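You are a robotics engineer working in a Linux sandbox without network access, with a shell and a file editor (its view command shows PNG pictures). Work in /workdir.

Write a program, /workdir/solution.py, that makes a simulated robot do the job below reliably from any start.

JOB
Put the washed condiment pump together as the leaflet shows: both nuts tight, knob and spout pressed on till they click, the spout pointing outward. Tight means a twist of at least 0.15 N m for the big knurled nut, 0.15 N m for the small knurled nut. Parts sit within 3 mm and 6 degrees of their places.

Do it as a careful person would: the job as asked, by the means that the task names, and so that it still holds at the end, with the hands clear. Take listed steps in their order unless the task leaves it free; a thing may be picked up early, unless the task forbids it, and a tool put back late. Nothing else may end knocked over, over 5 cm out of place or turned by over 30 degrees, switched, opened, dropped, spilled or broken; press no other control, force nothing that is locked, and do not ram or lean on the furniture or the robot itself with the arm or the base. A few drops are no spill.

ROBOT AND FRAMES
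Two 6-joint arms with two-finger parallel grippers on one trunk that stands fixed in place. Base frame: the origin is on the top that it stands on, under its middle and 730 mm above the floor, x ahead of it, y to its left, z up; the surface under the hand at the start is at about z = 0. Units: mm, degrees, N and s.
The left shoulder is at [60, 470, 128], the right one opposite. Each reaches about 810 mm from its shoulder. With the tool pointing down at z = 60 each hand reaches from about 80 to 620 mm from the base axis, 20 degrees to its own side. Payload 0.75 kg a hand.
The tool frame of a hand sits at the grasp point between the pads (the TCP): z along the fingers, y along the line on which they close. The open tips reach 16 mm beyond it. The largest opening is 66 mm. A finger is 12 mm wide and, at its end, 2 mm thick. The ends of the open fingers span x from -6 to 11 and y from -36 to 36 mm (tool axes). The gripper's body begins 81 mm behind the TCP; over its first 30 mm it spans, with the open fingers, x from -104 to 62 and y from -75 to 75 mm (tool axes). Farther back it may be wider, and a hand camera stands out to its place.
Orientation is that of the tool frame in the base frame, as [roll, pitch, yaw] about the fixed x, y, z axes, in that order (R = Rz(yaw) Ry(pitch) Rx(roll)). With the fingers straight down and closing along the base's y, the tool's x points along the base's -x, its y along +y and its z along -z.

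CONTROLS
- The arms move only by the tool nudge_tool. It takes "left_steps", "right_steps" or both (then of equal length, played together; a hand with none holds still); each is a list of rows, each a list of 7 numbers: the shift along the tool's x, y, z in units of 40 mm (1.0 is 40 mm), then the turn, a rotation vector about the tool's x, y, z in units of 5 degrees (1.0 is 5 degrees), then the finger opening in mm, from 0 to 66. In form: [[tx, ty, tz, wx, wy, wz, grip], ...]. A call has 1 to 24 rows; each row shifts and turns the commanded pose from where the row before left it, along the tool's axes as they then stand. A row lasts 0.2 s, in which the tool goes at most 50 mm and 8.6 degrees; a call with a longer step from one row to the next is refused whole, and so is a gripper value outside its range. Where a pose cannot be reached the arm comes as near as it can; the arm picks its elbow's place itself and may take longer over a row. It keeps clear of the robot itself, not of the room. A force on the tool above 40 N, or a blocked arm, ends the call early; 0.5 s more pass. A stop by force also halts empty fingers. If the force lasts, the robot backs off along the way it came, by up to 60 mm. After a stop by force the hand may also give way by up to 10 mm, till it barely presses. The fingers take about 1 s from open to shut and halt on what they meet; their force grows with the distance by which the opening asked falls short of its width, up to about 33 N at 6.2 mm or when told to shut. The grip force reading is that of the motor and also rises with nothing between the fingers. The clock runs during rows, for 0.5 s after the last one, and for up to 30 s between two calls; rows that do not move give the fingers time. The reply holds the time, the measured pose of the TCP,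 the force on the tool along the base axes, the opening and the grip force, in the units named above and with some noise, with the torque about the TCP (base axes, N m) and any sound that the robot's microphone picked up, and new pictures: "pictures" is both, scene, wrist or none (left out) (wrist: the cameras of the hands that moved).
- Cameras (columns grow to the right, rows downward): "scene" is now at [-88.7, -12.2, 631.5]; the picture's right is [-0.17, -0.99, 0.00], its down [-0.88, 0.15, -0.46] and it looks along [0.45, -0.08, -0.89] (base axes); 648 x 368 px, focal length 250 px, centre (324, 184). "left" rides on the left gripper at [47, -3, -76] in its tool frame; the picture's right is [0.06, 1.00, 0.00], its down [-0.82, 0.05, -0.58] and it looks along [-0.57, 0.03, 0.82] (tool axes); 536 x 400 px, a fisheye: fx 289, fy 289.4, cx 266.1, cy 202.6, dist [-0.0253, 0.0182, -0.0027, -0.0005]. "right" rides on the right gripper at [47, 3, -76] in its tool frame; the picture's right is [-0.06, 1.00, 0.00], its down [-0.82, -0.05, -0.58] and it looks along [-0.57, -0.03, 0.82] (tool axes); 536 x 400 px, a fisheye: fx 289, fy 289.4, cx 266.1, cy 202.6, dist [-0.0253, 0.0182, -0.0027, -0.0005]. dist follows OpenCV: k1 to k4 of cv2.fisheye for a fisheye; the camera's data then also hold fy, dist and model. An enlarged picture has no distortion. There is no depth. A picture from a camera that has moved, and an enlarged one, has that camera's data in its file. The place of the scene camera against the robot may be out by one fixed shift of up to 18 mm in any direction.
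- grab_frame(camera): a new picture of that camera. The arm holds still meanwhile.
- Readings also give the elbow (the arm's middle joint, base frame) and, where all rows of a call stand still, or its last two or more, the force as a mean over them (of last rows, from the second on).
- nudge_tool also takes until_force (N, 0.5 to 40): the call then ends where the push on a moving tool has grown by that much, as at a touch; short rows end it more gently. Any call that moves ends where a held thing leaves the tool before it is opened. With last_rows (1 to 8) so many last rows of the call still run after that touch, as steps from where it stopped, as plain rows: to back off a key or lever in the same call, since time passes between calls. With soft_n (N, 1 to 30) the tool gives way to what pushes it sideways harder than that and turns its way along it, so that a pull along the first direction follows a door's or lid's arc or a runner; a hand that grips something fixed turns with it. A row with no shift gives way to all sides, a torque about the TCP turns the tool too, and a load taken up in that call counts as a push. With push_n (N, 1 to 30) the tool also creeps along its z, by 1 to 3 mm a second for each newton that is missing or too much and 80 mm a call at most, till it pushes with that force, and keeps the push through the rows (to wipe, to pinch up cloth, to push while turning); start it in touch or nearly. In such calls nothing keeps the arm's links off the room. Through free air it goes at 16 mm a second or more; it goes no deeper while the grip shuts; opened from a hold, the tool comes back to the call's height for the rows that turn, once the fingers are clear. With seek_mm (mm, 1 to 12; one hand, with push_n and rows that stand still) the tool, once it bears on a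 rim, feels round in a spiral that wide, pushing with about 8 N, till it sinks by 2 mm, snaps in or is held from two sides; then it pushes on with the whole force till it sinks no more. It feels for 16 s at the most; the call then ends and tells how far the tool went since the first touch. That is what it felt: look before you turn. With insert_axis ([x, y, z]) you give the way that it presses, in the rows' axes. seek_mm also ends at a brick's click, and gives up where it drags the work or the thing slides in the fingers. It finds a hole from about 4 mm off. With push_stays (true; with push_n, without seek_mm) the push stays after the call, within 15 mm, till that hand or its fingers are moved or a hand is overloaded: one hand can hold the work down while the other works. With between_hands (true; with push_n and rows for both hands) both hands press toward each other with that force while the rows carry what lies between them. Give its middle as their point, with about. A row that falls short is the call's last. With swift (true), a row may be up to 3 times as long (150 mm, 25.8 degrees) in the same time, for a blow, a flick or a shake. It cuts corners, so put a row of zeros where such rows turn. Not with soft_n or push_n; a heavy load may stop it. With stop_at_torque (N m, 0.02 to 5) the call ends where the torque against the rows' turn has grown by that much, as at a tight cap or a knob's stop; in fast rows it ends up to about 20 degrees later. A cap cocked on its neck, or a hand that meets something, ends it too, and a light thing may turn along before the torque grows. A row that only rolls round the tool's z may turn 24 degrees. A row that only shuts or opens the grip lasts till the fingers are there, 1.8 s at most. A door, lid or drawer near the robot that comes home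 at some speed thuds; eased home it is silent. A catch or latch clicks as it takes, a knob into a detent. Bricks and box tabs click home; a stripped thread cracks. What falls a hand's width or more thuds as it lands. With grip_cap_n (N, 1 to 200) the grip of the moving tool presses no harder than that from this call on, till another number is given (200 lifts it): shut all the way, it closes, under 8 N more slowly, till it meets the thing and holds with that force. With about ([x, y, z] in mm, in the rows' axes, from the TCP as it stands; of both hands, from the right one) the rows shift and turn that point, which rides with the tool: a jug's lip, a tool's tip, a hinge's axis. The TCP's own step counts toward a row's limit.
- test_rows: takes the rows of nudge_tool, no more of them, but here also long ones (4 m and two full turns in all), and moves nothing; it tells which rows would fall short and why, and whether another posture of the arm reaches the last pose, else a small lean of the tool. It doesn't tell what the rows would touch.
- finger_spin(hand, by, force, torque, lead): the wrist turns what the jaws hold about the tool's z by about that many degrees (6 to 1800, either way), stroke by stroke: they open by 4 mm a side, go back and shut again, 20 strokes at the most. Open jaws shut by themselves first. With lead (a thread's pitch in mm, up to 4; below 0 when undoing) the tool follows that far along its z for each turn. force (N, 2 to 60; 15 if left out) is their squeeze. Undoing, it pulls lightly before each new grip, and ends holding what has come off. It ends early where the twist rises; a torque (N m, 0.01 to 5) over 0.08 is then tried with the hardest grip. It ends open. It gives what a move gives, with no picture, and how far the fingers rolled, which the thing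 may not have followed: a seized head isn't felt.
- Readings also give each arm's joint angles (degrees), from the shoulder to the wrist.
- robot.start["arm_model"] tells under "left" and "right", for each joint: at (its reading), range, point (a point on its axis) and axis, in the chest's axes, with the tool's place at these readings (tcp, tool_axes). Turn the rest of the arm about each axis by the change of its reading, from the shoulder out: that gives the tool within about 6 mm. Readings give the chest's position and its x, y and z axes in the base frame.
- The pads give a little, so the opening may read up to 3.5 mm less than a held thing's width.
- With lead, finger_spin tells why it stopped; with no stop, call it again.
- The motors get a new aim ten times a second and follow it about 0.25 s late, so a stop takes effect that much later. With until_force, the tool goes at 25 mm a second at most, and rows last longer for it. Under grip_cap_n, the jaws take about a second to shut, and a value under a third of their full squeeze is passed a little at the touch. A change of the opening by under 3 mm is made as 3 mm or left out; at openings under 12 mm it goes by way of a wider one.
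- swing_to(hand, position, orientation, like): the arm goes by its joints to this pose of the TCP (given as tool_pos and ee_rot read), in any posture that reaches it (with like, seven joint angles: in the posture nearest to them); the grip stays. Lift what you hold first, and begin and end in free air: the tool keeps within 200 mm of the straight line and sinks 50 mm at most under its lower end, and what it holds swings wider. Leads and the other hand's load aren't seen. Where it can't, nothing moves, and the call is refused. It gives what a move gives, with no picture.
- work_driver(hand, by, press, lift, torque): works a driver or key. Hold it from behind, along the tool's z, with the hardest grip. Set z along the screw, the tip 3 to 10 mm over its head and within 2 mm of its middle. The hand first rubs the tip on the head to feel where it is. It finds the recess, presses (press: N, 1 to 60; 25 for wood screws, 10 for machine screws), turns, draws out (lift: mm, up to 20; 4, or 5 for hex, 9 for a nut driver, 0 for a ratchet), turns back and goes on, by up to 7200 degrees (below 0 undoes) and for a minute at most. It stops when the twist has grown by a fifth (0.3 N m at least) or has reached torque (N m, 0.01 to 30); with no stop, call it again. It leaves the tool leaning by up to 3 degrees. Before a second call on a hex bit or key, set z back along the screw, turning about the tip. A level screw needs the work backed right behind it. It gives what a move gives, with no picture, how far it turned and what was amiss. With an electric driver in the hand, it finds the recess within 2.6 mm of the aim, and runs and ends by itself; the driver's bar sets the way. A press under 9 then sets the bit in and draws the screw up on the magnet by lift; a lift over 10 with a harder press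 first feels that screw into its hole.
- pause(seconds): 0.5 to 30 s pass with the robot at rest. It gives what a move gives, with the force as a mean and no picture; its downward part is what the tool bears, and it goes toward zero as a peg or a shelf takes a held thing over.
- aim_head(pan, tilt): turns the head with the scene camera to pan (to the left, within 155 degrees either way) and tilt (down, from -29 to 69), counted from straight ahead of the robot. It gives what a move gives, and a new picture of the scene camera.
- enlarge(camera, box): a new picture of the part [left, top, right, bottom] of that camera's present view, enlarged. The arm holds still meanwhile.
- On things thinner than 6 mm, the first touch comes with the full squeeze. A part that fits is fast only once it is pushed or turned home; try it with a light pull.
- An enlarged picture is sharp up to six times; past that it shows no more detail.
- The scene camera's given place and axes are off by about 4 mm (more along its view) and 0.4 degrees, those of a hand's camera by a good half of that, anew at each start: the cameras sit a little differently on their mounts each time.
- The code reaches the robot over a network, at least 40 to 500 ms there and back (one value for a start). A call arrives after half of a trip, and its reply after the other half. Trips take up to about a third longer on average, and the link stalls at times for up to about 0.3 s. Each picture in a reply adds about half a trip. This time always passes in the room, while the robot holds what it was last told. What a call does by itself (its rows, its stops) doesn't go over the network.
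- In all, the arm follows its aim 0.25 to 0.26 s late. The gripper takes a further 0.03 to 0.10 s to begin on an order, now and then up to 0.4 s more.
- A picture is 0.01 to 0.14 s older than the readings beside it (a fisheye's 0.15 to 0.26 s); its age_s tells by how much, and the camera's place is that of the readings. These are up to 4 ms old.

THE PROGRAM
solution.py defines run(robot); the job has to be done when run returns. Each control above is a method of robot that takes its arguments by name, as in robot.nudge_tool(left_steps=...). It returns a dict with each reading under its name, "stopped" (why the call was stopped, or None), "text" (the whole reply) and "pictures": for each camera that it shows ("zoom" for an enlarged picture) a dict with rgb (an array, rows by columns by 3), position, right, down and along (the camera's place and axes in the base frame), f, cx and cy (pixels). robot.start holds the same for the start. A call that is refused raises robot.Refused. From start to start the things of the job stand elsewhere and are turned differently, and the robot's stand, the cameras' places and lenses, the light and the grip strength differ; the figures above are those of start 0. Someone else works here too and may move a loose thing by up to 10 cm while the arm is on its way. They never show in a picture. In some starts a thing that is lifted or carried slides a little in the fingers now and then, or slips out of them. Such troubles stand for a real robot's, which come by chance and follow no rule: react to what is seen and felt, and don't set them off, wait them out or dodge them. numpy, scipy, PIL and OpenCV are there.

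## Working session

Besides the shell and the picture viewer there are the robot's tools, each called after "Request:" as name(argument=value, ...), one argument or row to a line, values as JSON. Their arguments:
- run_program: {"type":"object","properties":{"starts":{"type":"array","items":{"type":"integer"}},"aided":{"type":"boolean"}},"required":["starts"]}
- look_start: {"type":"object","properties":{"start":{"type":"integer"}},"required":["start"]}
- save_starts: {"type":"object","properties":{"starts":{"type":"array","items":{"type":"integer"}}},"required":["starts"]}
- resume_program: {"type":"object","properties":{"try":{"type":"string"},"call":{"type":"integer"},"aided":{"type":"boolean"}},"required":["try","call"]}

Start 0 reads:
time_s: 0.0
left_tool_pos: [395.1, 469.8, 203.3]
left_ee_rot: [179.8, -0.8, 180.0]
left_ft_force: [0.0, 0.0, 0.0]
left_moment: [-0.01, 0.02, 0.03]
left_width: 66.0
left_gripper_force: 0.2
left_joint angles: [0.2, -3.8, 0.0, 99.2, -0.2, 85.4, 0.1]
left_elbow: [99.0, 470.0, 431.0]
right_tool_pos: [257.3, -399.4, 316.4]
right_ee_rot: [-179.7, -0.5, 180.0]
right_ft_force: [0.3, -0.9, -0.2]
right_moment: [-0.01, -0.01, -0.02]
right_width: 66.0
right_gripper_force: 0.0
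right_joint angles: [19.8, -25.3, 0.0, 97.6, -0.1, 108.3, 19.7]
right_elbow: [-10.0, -494.8, 424.9]
chest position: [0.1, -0.1, 128.0]
chest axes: [[1.0, 0.0004, 0.0], [-0.0004, 1.0, 0.0], [0.0, 0.0, 1.0]]
head pan, tilt: [-9.7, 62.7]
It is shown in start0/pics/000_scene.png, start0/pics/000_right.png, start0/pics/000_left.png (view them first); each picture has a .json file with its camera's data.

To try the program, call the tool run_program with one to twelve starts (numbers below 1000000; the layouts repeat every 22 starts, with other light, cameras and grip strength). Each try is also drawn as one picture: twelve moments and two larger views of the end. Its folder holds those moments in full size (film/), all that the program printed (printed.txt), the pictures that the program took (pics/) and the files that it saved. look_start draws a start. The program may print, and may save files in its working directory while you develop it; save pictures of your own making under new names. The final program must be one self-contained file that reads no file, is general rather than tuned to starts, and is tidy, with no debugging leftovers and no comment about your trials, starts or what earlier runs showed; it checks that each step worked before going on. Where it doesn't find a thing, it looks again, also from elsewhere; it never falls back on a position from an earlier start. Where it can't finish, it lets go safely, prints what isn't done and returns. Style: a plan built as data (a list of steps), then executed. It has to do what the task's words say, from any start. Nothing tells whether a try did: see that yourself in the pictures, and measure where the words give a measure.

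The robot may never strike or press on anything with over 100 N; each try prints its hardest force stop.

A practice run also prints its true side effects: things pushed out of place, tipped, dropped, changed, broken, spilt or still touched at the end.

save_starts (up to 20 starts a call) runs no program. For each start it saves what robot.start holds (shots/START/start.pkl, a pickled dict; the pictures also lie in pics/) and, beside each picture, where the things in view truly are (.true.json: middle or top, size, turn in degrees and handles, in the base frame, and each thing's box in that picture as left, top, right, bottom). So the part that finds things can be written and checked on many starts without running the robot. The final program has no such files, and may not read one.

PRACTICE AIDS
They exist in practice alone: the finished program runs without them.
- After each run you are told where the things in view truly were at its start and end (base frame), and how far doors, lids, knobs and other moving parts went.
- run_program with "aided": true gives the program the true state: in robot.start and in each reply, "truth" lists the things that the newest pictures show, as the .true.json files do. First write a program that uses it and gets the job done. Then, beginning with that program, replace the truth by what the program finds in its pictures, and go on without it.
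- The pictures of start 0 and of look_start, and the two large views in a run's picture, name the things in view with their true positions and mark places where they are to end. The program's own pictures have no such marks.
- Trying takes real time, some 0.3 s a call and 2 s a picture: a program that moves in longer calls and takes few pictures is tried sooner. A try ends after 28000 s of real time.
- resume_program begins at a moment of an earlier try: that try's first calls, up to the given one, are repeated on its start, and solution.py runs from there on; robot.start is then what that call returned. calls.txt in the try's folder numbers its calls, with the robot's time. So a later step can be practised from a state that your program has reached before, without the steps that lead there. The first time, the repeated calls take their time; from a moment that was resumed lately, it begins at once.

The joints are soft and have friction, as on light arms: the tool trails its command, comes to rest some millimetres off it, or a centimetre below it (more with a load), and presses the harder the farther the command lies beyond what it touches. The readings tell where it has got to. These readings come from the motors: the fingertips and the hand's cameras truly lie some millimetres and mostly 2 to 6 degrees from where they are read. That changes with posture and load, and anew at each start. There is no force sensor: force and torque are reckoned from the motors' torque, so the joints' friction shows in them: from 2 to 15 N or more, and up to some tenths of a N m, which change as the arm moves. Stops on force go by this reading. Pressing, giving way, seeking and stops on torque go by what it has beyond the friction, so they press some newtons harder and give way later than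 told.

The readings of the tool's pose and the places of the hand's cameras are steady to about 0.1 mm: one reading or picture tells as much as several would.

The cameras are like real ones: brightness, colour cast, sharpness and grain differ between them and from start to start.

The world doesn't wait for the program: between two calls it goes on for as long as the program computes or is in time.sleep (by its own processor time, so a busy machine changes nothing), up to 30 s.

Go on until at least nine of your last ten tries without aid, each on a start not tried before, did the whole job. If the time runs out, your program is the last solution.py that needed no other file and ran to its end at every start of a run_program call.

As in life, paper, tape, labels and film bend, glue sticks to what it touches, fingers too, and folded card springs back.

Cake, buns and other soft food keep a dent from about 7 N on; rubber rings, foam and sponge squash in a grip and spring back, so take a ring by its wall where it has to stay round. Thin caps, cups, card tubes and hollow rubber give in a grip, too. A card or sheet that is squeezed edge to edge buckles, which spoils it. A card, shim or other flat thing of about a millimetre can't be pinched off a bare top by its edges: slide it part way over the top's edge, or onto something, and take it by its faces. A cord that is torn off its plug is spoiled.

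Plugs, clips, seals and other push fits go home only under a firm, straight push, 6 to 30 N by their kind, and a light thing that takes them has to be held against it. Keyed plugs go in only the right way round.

```bash
cd /workdir; ls -laR . | head -50; for f in start0/pics/*.json; do echo $f; cat $f; echo; done; nproc; free -g; python3 -V; pip list 2>/dev/null
```

```text
.:
total 16
drwxr-xr-x  4 agent agent 4096 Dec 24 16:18 .
drwxr-xr-x 22 root  root  4096 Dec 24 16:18 ..
drwxr-xr-x  2 agent agent 4096 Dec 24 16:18 pics
drwxr-xr-x  3 agent agent 4096 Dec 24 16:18 start0

./pics:
total 8
drwxr-xr-x 2 agent agent 4096 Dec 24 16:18 .
drwxr-xr-x 4 agent agent 4096 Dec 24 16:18 ..

./start0:
total 12
drwxr-xr-x 3 agent agent 4096 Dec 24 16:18 .
drwxr-xr-x 4 agent agent 4096 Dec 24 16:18 ..
drwxr-xr-x 2 agent agent 4096 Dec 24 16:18 pics

./start0/pics:
total 1080
drwxr-xr-x 2 agent agent   4096 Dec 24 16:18 .
drwxr-xr-x 3 agent agent   4096 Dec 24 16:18 ..
-rw-r--r-- 1 agent agent    273 Jan  1  1970 000_left.json
-rw-r--r-- 1 agent agent 305763 Jan  1  1970 000_left.png
-rw-r--r-- 1 agent agent    275 Jan  1  1970 000_right.json
-rw-r--r-- 1 agent agent 328037 Jan  1  1970 000_right.png
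-rw-r--r-- 1 agent agent    195 Jan  1  1970 000_scene.json
-rw-r--r-- 1 agent agent 445896 Jan  1  1970 000_scene.png
start0/pics/000_left.json
{"position": [349.0, 466.8, 279.0], "right": [-0.0597, 0.9982, 0.0036], "down": [0.8249, 0.0473, 0.5634], "along": [0.5622, 0.0366, -0.8262], "f": 289.0, "cx": 266.1, "cy": 202.6, "fy": 289.4, "dist": [-0.0253, 0.0182, -0.0027, -0.0005], "model": "fisheye", "age_s": 0.214}
start0/pics/000_right.json
{"position": [211.3, -394.9, 391.3], "right": [0.0588, 0.9982, -0.0061], "down": [0.8221, -0.045, 0.5675], "along": [0.5663, -0.0384, -0.8233], "f": 289.0, "cx": 266.1, "cy": 202.6, "fy": 289.4, "dist": [-0.0253, 0.0182, -0.0027, -0.0005], "model": "fisheye", "age_s": 0.214}
start0/pics/000_scene.json
{"position": [-88.7, -12.2, 631.5], "right": [-0.1673, -0.9859, 0.0], "down": [-0.8758, 0.1486, -0.4593], "along": [0.4528, -0.0768, -0.8883], "f": 249.6, "cx": 324.0, "cy": 184.0, "age_s": 0.05}
2
               total        used        free      shared  buff/cache   available
Mem:               3           0           3           0           0           3
Swap:              0           0           0
Python 3.13.15
```

View /workdir/start0/pics/000_scene.png

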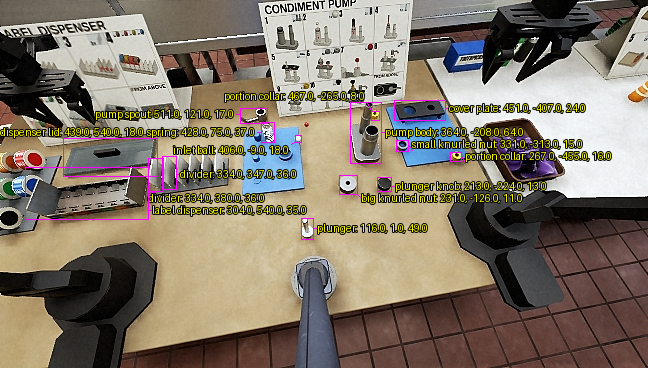

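View /workdir/start0/pics/000_right.png

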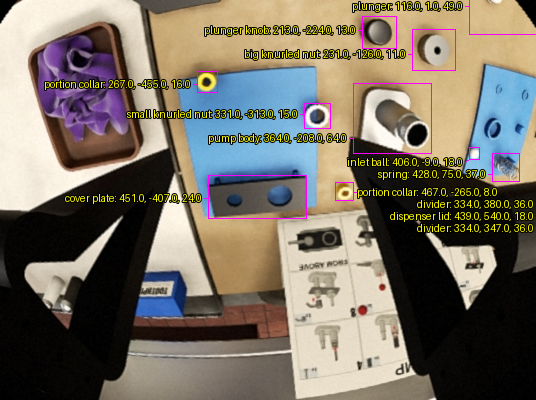

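View /workdir/start0/pics/000_left.png

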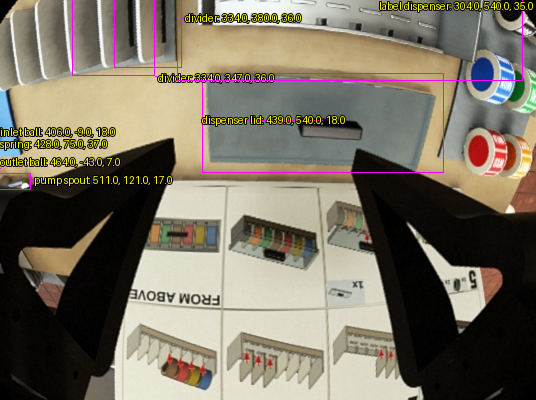

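Request:
save_starts(
  starts=[0,1,2,3,4,5,6,7,8,9,10,11,12,13,14,15,16,17,18,19],
)

```text
shots/0: start.pkl, pics/000_scene.true.json, pics/000_right.true.json, pics/000_left.true.json
shots/1: start.pkl, pics/000_scene.true.json, pics/000_right.true.json, pics/000_left.true.json
shots/2: start.pkl, pics/000_scene.true.json, pics/000_right.true.json, pics/000_left.true.json
shots/3: start.pkl, pics/000_scene.true.json, pics/000_right.true.json, pics/000_left.true.json
shots/4: start.pkl, pics/000_scene.true.json, pics/000_right.true.json, pics/000_left.true.json
shots/5: start.pkl, pics/000_scene.true.json, pics/000_right.true.json, pics/000_left.true.json
shots/6: start.pkl, pics/000_scene.true.json, pics/000_right.true.json, pics/000_left.true.json
shots/7: start.pkl, pics/000_scene.true.json, pics/000_right.true.json, pics/000_left.true.json
shots/8: start.pkl, pics/000_scene.true.json, pics/000_right.true.json, pics/000_left.true.json
shots/9: start.pkl, pics/000_scene.true.json, pics/000_right.true.json, pics/000_left.true.json
shots/10: start.pkl, pics/000_scene.true.json, pics/000_right.true.json, pics/000_left.true.json
shots/11: start.pkl, pics/000_scene.true.json, pics/000_right.true.json, pics/000_left.true.json
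shots/12: start.pkl, pics/000_scene.true.json, pics/000_right.true.json, pics/000_left.true.json
shots/13: start.pkl, pics/000_scene.true.json, pics/000_right.true.json, pics/000_left.true.json
shots/14: start.pkl, pics/000_scene.true.json, pics/000_right.true.json, pics/000_left.true.json
shots/15: start.pkl, pics/000_scene.true.json, pics/000_right.true.json, pics/000_left.true.json
shots/16: start.pkl, pics/000_scene.true.json, pics/000_right.true.json, pics/000_left.true.json
shots/17: start.pkl, pics/000_scene.true.json, pics/000_right.true.json, pics/000_left.true.json
shots/18: start.pkl, pics/000_scene.true.json, pics/000_right.true.json, pics/000_left.true.json
shots/19: start.pkl, pics/000_scene.true.json, pics/000_right.true.json, pics/000_left.true.json
```

```bash
cd /workdir; cat > solution.py <<'EOF'
def run(robot):
    s = robot.start
    print(s.keys())
    print(s['text'])
    print(s['arm_model'])
    print(s.get('truth'))
    r = robot.aim_head(pan=-8, tilt=42)
    print(r['text'])
    for box in ([250,60,430,240],[260,80,350,150],[330,80,420,150],[260,130,350,200],[330,130,420,200]):
        r = robot.enlarge(camera='scene', box=box)
        print(r['text'], r['pictures']['zoom']['rgb'].shape)
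EOF
```

```text
(no output)
```

Request:
run_program(
  starts=[0],
  aided=true,
)

```text
start 0: the program ran to its end; ended at 2 s after 6 calls; force stops 0; side effects: none; picture: runs/002_start0/film.png
truly, at the start (base frame, mm): pump body middle [364.0, -208.0, 64.0], turned -5.0 degrees; inlet ball middle [406.0, -9.0, 18.0], turned 36.0 degrees; outlet ball middle [464.0, -43.0, 7.0], turned -135.0 degrees; spring middle [428.0, 75.0, 37.0], turned -17.0 degrees; plunger middle [116.0, 1.0, 49.0], turned -24.0 degrees; cover plate middle [451.0, -407.0, 24.0], turned -91.0 degrees; portion collar middle [267.0, -455.0, 16.0], turned 30.0 degrees; portion collar middle [467.0, -265.0, 8.0], turned 19.0 degrees; big knurled nut middle [231.0, -126.0, 11.0], turned -151.0 degrees; small knurled nut middle [331.0, -313.0, 15.0], turned -177.0 degrees; plunger knob middle [213.0, -224.0, 13.0], turned 66.0 degrees; pump spout middle [511.0, 121.0, 17.0], turned 95.0 degrees; divider middle [334.0, 380.0, 36.0], turned -90.0 degrees; dispenser lid middle [439.0, 540.0, 18.0], turned -90.0 degrees; divider middle [334.0, 347.0, 36.0], turned -90.0 degrees; label dispenser middle [304.0, 540.0, 35.0], turned -90.0 degrees
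truly, at the end (base frame, mm): pump body middle [364.0, -208.0, 64.0], turned -5.0 degrees; inlet ball middle [406.0, -9.0, 18.0], turned 36.0 degrees; outlet ball middle [464.0, -43.0, 7.0], turned -135.0 degrees; spring middle [428.0, 75.0, 37.0], turned -17.0 degrees; plunger middle [116.0, 1.0, 49.0], turned -24.0 degrees; cover plate middle [451.0, -407.0, 24.0], turned -91.0 degrees; portion collar middle [267.0, -455.0, 16.0], turned 30.0 degrees; portion collar middle [467.0, -265.0, 8.0], turned 19.0 degrees; big knurled nut middle [231.0, -126.0, 11.0], turned -151.0 degrees; small knurled nut middle [331.0, -313.0, 15.0], turned -177.0 degrees; plunger knob middle [213.0, -224.0, 13.0], turned 66.0 degrees; pump spout middle [511.0, 121.0, 17.0], turned 95.0 degrees; divider middle [334.0, 380.0, 36.0], turned -90.0 degrees; dispenser lid middle [439.0, 540.0, 18.0], turned -90.0 degrees; divider middle [334.0, 347.0, 36.0], turned -90.0 degrees; label dispenser middle [304.0, 540.0, 35.0], turned -90.0 degrees
te', 'centre': [451.0, -407.0, 24.0], 'size': [148.0, 58.0, 8.0], 'yaw': -91.0, 'tilt': 0, 'foot_top_z': [20.0, 28.0]}, {'name': 'portion collar', 'centre': [267.0, -455.0, 16.0], 'size': [24.0, 24.0, 15.0], 'yaw': 30.0, 'tilt': 0, 'foot_top_z': [8.0, 23.0]}, {'name': 'portion collar', 'centre': [467.0, -265.0, 8.0], 'size': [24.0, 24.0, 15.0], 'yaw': 19.0, 'tilt': 0, 'foot_top_z': [0.0, 15.0]}, {'name': 'big knurled nut', 'centre': [231.0, -126.0, 11.0], 'size': [47.0, 47.0, 21.0], 'yaw': -151.0, 'tilt': 0, 'foot_top_z': [0.0, 21.0]}, {'name': 'small knurled nut', 'centre': [331.0, -313.0, 15.0], 'size': [33.0, 33.0, 14.0], 'yaw': -177.0, 'tilt': 0, 'foot_top_z': [8.0, 22.0]}, {'name': 'plunger knob', 'centre': [213.0, -224.0, 13.0], 'size': [38.0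, 38.0, 26.0], 'yaw': 66.0, 'tilt': 0, 'foot_top_z': [0.0, 26.0]}, {'name': 'pump spout', 'centre': [511.0, 121.0, 17.0], 'size': [83.0, 29.0, 40.0], 'yaw': 95.0, 'tilt': 178, 'foot_top_z': [-4.0, 39.0]}, {'name': 'divider', 'centre': [334.0, 380.0, 36.0], 'size': [3.0, 75.0, 60.0], 'yaw': -90.0, 'tilt': 0, 'foot_top_z': [6.0, 66.0]}, {'name': 'dispenser lid', 'centre': [439.0, 540.0, 18.0], 'size': [237.0, 92.0, 36.0], 'yaw': -90.0, 'tilt': 0, 'foot_top_z': [0.0, 36.0]}, {'name': 'divider', 'centre': [334.0, 347.0, 36.0], 'size': [3.0, 75.0, 60.0], 'yaw': -90.0, 'tilt': 0, 'foot_top_z': [6.0, 66.0]}, {'name': 'label dispenser', 'centre': [304.0, 540.0, 35.0], 'size': [229.0, 84.0, 70.0], 'yaw': -90.0, 'tilt': 0, 'foot_top_z': [0.0, 70.0]}]
time_s: 1.3
left_tool_pos: [395.2, 469.6, 203.3]
left_ee_rot: [179.8, -0.8, 180.0]
left_ft_force: [0.8, 0.0, 0.2]
left_moment: [0.09, 0.08, 0.01]
left_width: 66.0
left_gripper_force: 0.1
left_joint angles: [0.1, -3.8, 0.0, 99.2, -0.2, 85.4, 0.1]
left_elbow: [99.9, 469.9, 431.0]
right_tool_pos: [257.1, -399.4, 316.4]
right_ee_rot: [-179.7, -0.5, 180.0]
right_ft_force: [-0.3, 0.9, 0.4]
right_moment: [-0.04, 0.01, 0.0]
right_width: 66.0
right_gripper_force: 0.0
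right_joint angles: [19.8, -25.3, 0.0, 97.6, -0.1, 108.3, 19.7]
right_elbow: [-10.0, -494.8, 424.9]
chest position: [0.1, -0.1, 128.0]
chest axes: [[1.0, 0.0, 0.0], [0.0, 1.0, 0.0], [0.0, 0.0, 1.0]]
head pan, tilt: [-7.9, 41.9]
2.04 times; it has an f, cx and cy of its own (368, 648, 3)
5.26 times; it has an f, cx and cy of its own (368, 648, 3)
5.26 times; it has an f, cx and cy of its own (368, 648, 3)
5.26 times; it has an f, cx and cy of its own (368, 648, 3)
5.26 times; it has an f, cx and cy of its own (368, 648, 3)
```

```bash
cd /workdir; ls -R runs | head -50; cat runs/002_start0/printed.txt | head -c 7000; cat runs/002_start0/calls.txt
```

```text
runs:
002_start0

runs/002_start0:
calls.txt
film
film.png
pics
printed.txt
solution.py

runs/002_start0/film:
00_0s.png
01_0s.png
02_0s.png
03_1s.png
04_1s.png
05_1s.png
06_1s.png
07_1s.png
08_1s.png
09_2s.png
10_2s.png
11_2s.png

runs/002_start0/pics:
000_left.json
000_left.png
000_right.json
000_right.png
000_scene.json
000_scene.png
001_scene.json
001_scene.png
002_zoom.json
002_zoom.png
003_zoom.json
003_zoom.png
004_zoom.json
004_zoom.png
005_zoom.json
005_zoom.png
006_zoom.json
006_zoom.png
dict_keys(['stopped', 'text', 'time_s', 'left_tool_pos', 'left_ee_rot', 'left_ft_force', 'left_moment', 'left_width', 'left_gripper_force', 'left_joint angles', 'left_elbow', 'right_tool_pos', 'right_ee_rot', 'right_ft_force', 'right_moment', 'right_width', 'right_gripper_force', 'right_joint angles', 'right_elbow', 'chest position', 'chest axes', 'head pan, tilt', 'truth', 'pictures', 'arm_model'])
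time_s: 0.0
left_tool_pos: [395.1, 469.8, 203.3]
left_ee_rot: [179.8, -0.8, 180.0]
left_ft_force: [0.0, 0.0, 0.0]
left_moment: [-0.01, 0.02, 0.03]
left_width: 66.0
left_gripper_force: 0.2
left_joint angles: [0.2, -3.8, 0.0, 99.2, -0.2, 85.4, 0.1]
left_elbow: [99.0, 470.0, 431.0]
right_tool_pos: [257.3, -399.4, 316.4]
right_ee_rot: [-179.7, -0.5, 180.0]
right_ft_force: [0.3, -0.9, -0.2]
right_moment: [-0.01, -0.01, -0.02]
right_width: 66.0
right_gripper_force: 0.0
right_joint angles: [19.8, -25.3, 0.0, 97.6, -0.1, 108.3, 19.7]
right_elbow: [-10.0, -494.8, 424.9]
chest position: [0.1, -0.1, 128.0]
chest axes: [[1.0, 0.0004, 0.0], [-0.0004, 1.0, 0.0], [0.0, 0.0, 1.0]]
head pan, tilt: [-9.7, 62.7]
{'left': {'at': [0.15, -3.8, 0.0, 99.23, -0.18, 85.39, 0.08], 'range': [[-175.0, 175.0], [-104.0, 70.0], [0.0, 0.0], [2.0, 178.0], [-175.0, 175.0], [-105.0, 126.0], [-175.0, 175.0]], 'point': [[60.0, 470.0, -48.0], [60.0, 470.0, 0.0], [60.0, 470.0, 0.0], [99.6, 469.9, 303.3], [298.7, 469.4, 284.4], [398.2, 469.1, 274.9], [396.7, 469.4, 170.2]], 'axis': [[0.0, 0.0, -1.0], [0.0026, 1.0, 0.0], [0.0, 0.0, 0.0], [0.0026, 1.0, 0.0], [-0.9955, 0.0026, 0.0947], [0.0029, 1.0, 0.0031], [0.0143, -0.0032, 0.9999]], 'slides': [False, False, False, False, False, False, False], 'tcp': [395.4, 469.7, 75.2], 'tool_axes': [[-0.9999, 0.0006, 0.0135], [0.0007, 1.0, 0.0031], [-0.0135, 0.0032, -0.9999]]}, 'right': {'at': [19.85, -25.32, 0.0, 97.6, -0.12, 108.31, 19.74], 'range': [[-175.0, 175.0], [-104.0, 70.0], [0.0, 0.0], [2.0, 178.0], [-175.0, 175.0], [-105.0, 126.0], [-175.0, 175.0]], 'point': [[60.0, -470.0, -48.0], [60.0, -470.0, 0.0], [60.0, -470.0, 0.0], [-10.0, -495.3, 296.7], [169.2, -430.6, 357.5], [258.8, -398.3, 388.0], [257.8, -398.8, 283.2]], 'axis': [[0.0, 0.0, 1.0], [-0.3395, 0.9406, 0.0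], [0.0, 0.0, 0.0], [-0.3395, 0.9406, 0.0], [0.896, 0.3234, 0.3042], [-0.3389, 0.9408, -0.002], [-0.0091, -0.0055, -0.9999]], 'slides': [False, False, False, False, False, False, False], 'tcp': [257.0, -399.3, 188.2], 'tool_axes': [[-1.0, -0.0003, 0.0083], [-0.0004, 1.0, -0.0055], [-0.0083, -0.0055, -1.0]]}}
[{'name': 'pump body', 'centre': [364.0, -208.0, 64.0], 'size': [136.0, 76.0, 128.0], 'yaw': -5.0, 'tilt': 0, 'foot_top_z': [0.0, 128.0]}, {'name': 'inlet ball', 'centre': [406.0, -9.0, 18.0], 'size': [19.0, 19.0, 19.0], 'yaw': 36.0, 'tilt': 0, 'foot_top_z': [8.0, 27.0]}, {'name': 'outlet ball', 'centre': [464.0, -43.0, 7.0], 'size': [14.0, 14.0, 14.0], 'yaw': -135.0, 'tilt': 0, 'foot_top_z': [0.0, 14.0]}, {'name': 'spring', 'centre': [428.0, 75.0, 37.0], 'size': [28.0, 28.0, 58.0], 'yaw': -17.0, 'tilt': 0, 'foot_top_z': [8.0, 66.0]}, {'name': 'plunger', 'centre': [116.0, 1.0, 49.0], 'size': [30.0, 30.0, 98.0], 'yaw': -24.0, 'tilt': 0, 'foot_top_z': [0.0, 98.0]}, {'name': 'cover plate', 'centre': [451.0, -407.0, 24.0], 'size': [148.0, 58.0, 8.0], 'yaw': -91.0, 'tilt': 0, 'foot_top_z': [20.0, 28.0]}, {'name': 'portion collar', 'centre': [267.0, -455.0, 16.0], 'size': [24.0, 24.0, 15.0], 'yaw': 30.0, 'tilt': 0, 'foot_top_z': [8.0, 23.0]}, {'name': 'portion collar', 'centre': [467.0, -265.0, 8.0], 'size': [24.0, 24.0, 15.0], 'yaw': 19.0, 'tilt': 0, 'foot_top_z': [0.0, 15.0]}, {'name': 'big knurled nut', 'centre': [231.0, -126.0, 11.0], 'size': [47.0, 47.0, 21.0], 'yaw': -151.0, 'tilt': 0, 'foot_top_z': [0.0, 21.0]}, {'name': 'small knurled nut', 'centre': [331.0, -313.0, 15.0], 'size': [33.0, 33.0, 14.0], 'yaw': -177.0, 'tilt': 0, 'foot_top_z': [8.0, 22.0]}, {'name': 'plunger knob', 'centre': [213.0, -224.0, 13.0], 'size': [38.0, 38.0, 26.0], 'yaw': 66.0, 'tilt': 0, 'foot_top_z':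 [0.0, 26.0]}, {'name': 'pump spout', 'centre': [511.0, 121.0, 17.0], 'size': [83.0, 29.0, 40.0], 'yaw': 95.0, 'tilt': 178, 'foot_top_z': [-4.0, 39.0]}, {'name': 'divider', 'centre': [334.0, 380.0, 36.0], 'size': [3.0, 75.0, 60.0], 'yaw': -90.0, 'tilt': 0, 'foot_top_z': [6.0, 66.0]}, {'name': 'dispenser lid', 'centre': [439.0, 540.0, 18.0], 'size': [237.0, 92.0, 36.0], 'yaw': -90.0, 'tilt': 0, 'foot_top_z': [0.0, 36.0]}, {'name': 'divider', 'centre': [334.0, 347.0, 36.0], 'size': [3.0, 75.0, 60.0], 'yaw': -90.0, 'tilt': 0, 'foot_top_z': [6.0, 66.0]}, {'name': 'label dispenser', 'centre': [304.0, 540.0, 35.0], 'size': [229.0, 84.0, 70.0], 'yaw': -90.0, 'tilt': 0, 'foot_top_z': [0.0, 70.0]}]
time_s: 1.3
left_tool_pos: [395.2, 469.6, 203.3]
left_ee_rot: [179.8, -0.8, 180.0]
left_ft_force: [0.8, 0.0, 0.2]
left_moment: [0.09, 0.08, 0.01]
left_width: 66.0
left_gripper_force: 0.1
left_joint angles: [0.1, -3.8, 0.0, 99.2, -0.2, 85.4, 0.1]
left_elbow: [99.9, 469.9, 431.0]
right_tool_pos: [257.1, -399.4, 316.4]
right_ee_rot: [-179.7, -0.5, 180.0]
right_ft_force: [-0.3, 0.9, 0.4]
right_moment: [-0.04, 0.01, 0.0]
right_width: 66.0
right_gripper_force: 0.0
right_joint angles: [19.8, -25.3, 0.0, 97.6, -0.1, 108.3, 19.7]
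right_elbow: [-10.0, -494.8, 424.9]
chest position: [0.1, -0.1, 128.0]
chest axes: [[1.0, 0.0, 0.0], [0.0, 1.0, 0.0], [0.0, 0.0, 1.0]]
head pan, tilt: [-7.9, 41.9]
2.04 times; it has an f, cx and cy of its own (368, 648, 3)
5.26 times; it has an f, cx and cy of its own (368, 648, 3)
5.26 times; it has an f, cx and cy of its own (368, 648, 3)
5.26 times; it has an f, cx and cy of its own (368, 648, 3)
5.26 times; it has an f, cx and cy of its own (368, 648, 3)
1 1.3 s aim_head
2 1.4 s enlarge
3 1.5 s enlarge
4 1.6 s enlarge
5 1.8 s enlarge
6 1.9 s enlarge
```

View /workdir/runs/002_start0/film.png

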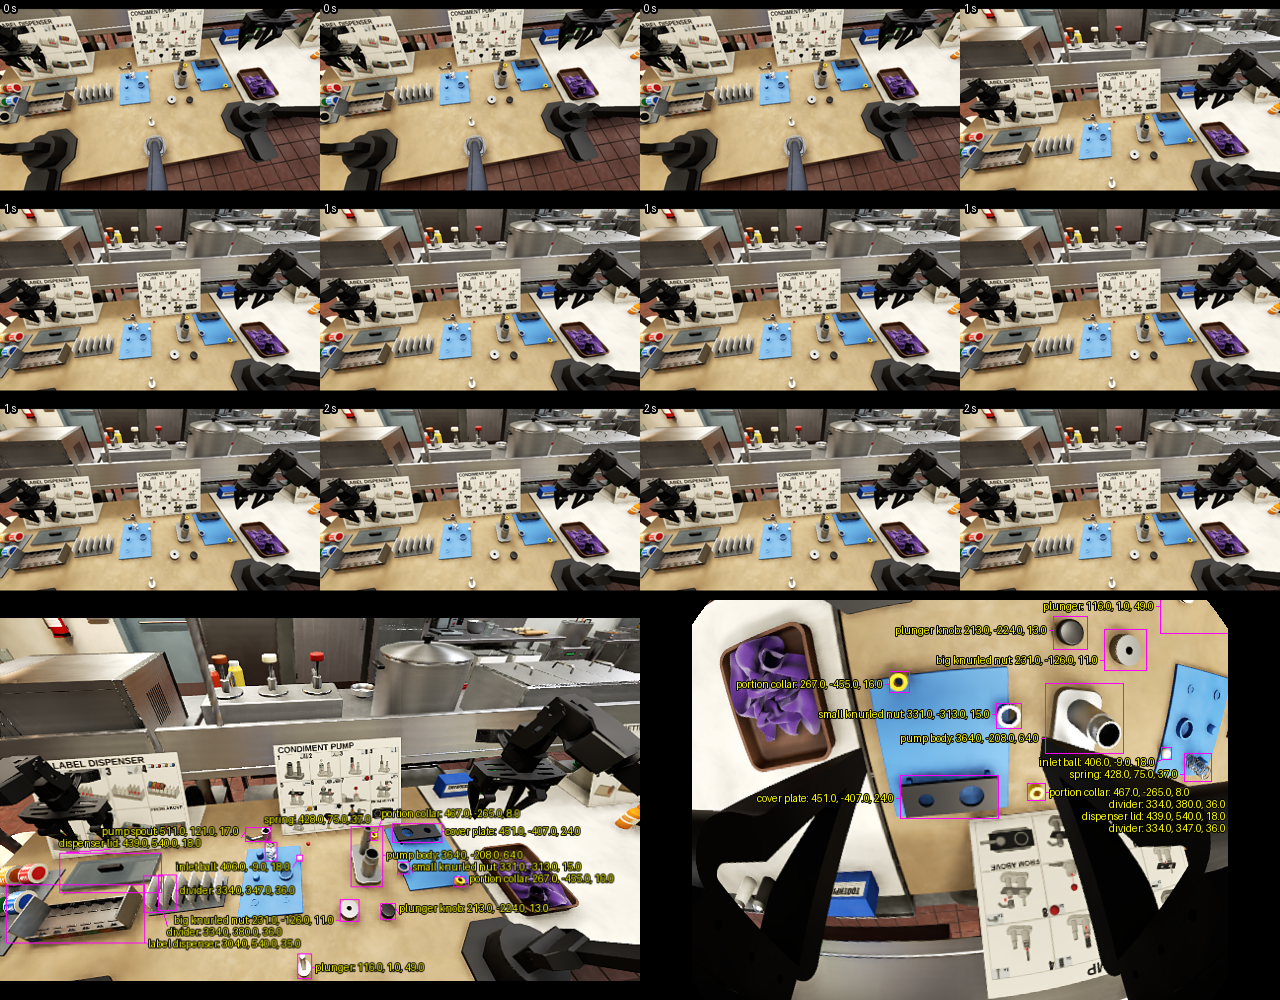

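```bash
cd /workdir; python3 -c "
from PIL import Image
ims=[Image.open(f'runs/002_start0/pics/00{i}_zoom.png') for i in (3,4,5,6)]
W=Image.new('RGB',(1296,736))
for k,im in enumerate(ims): W.paste(im,((k%2)*648,(k//2)*368))
W=W.resize((1944,1104),Image.LANCZOS)
W.save('pics/leaf0.png')
"
```

```text
(no output)
```

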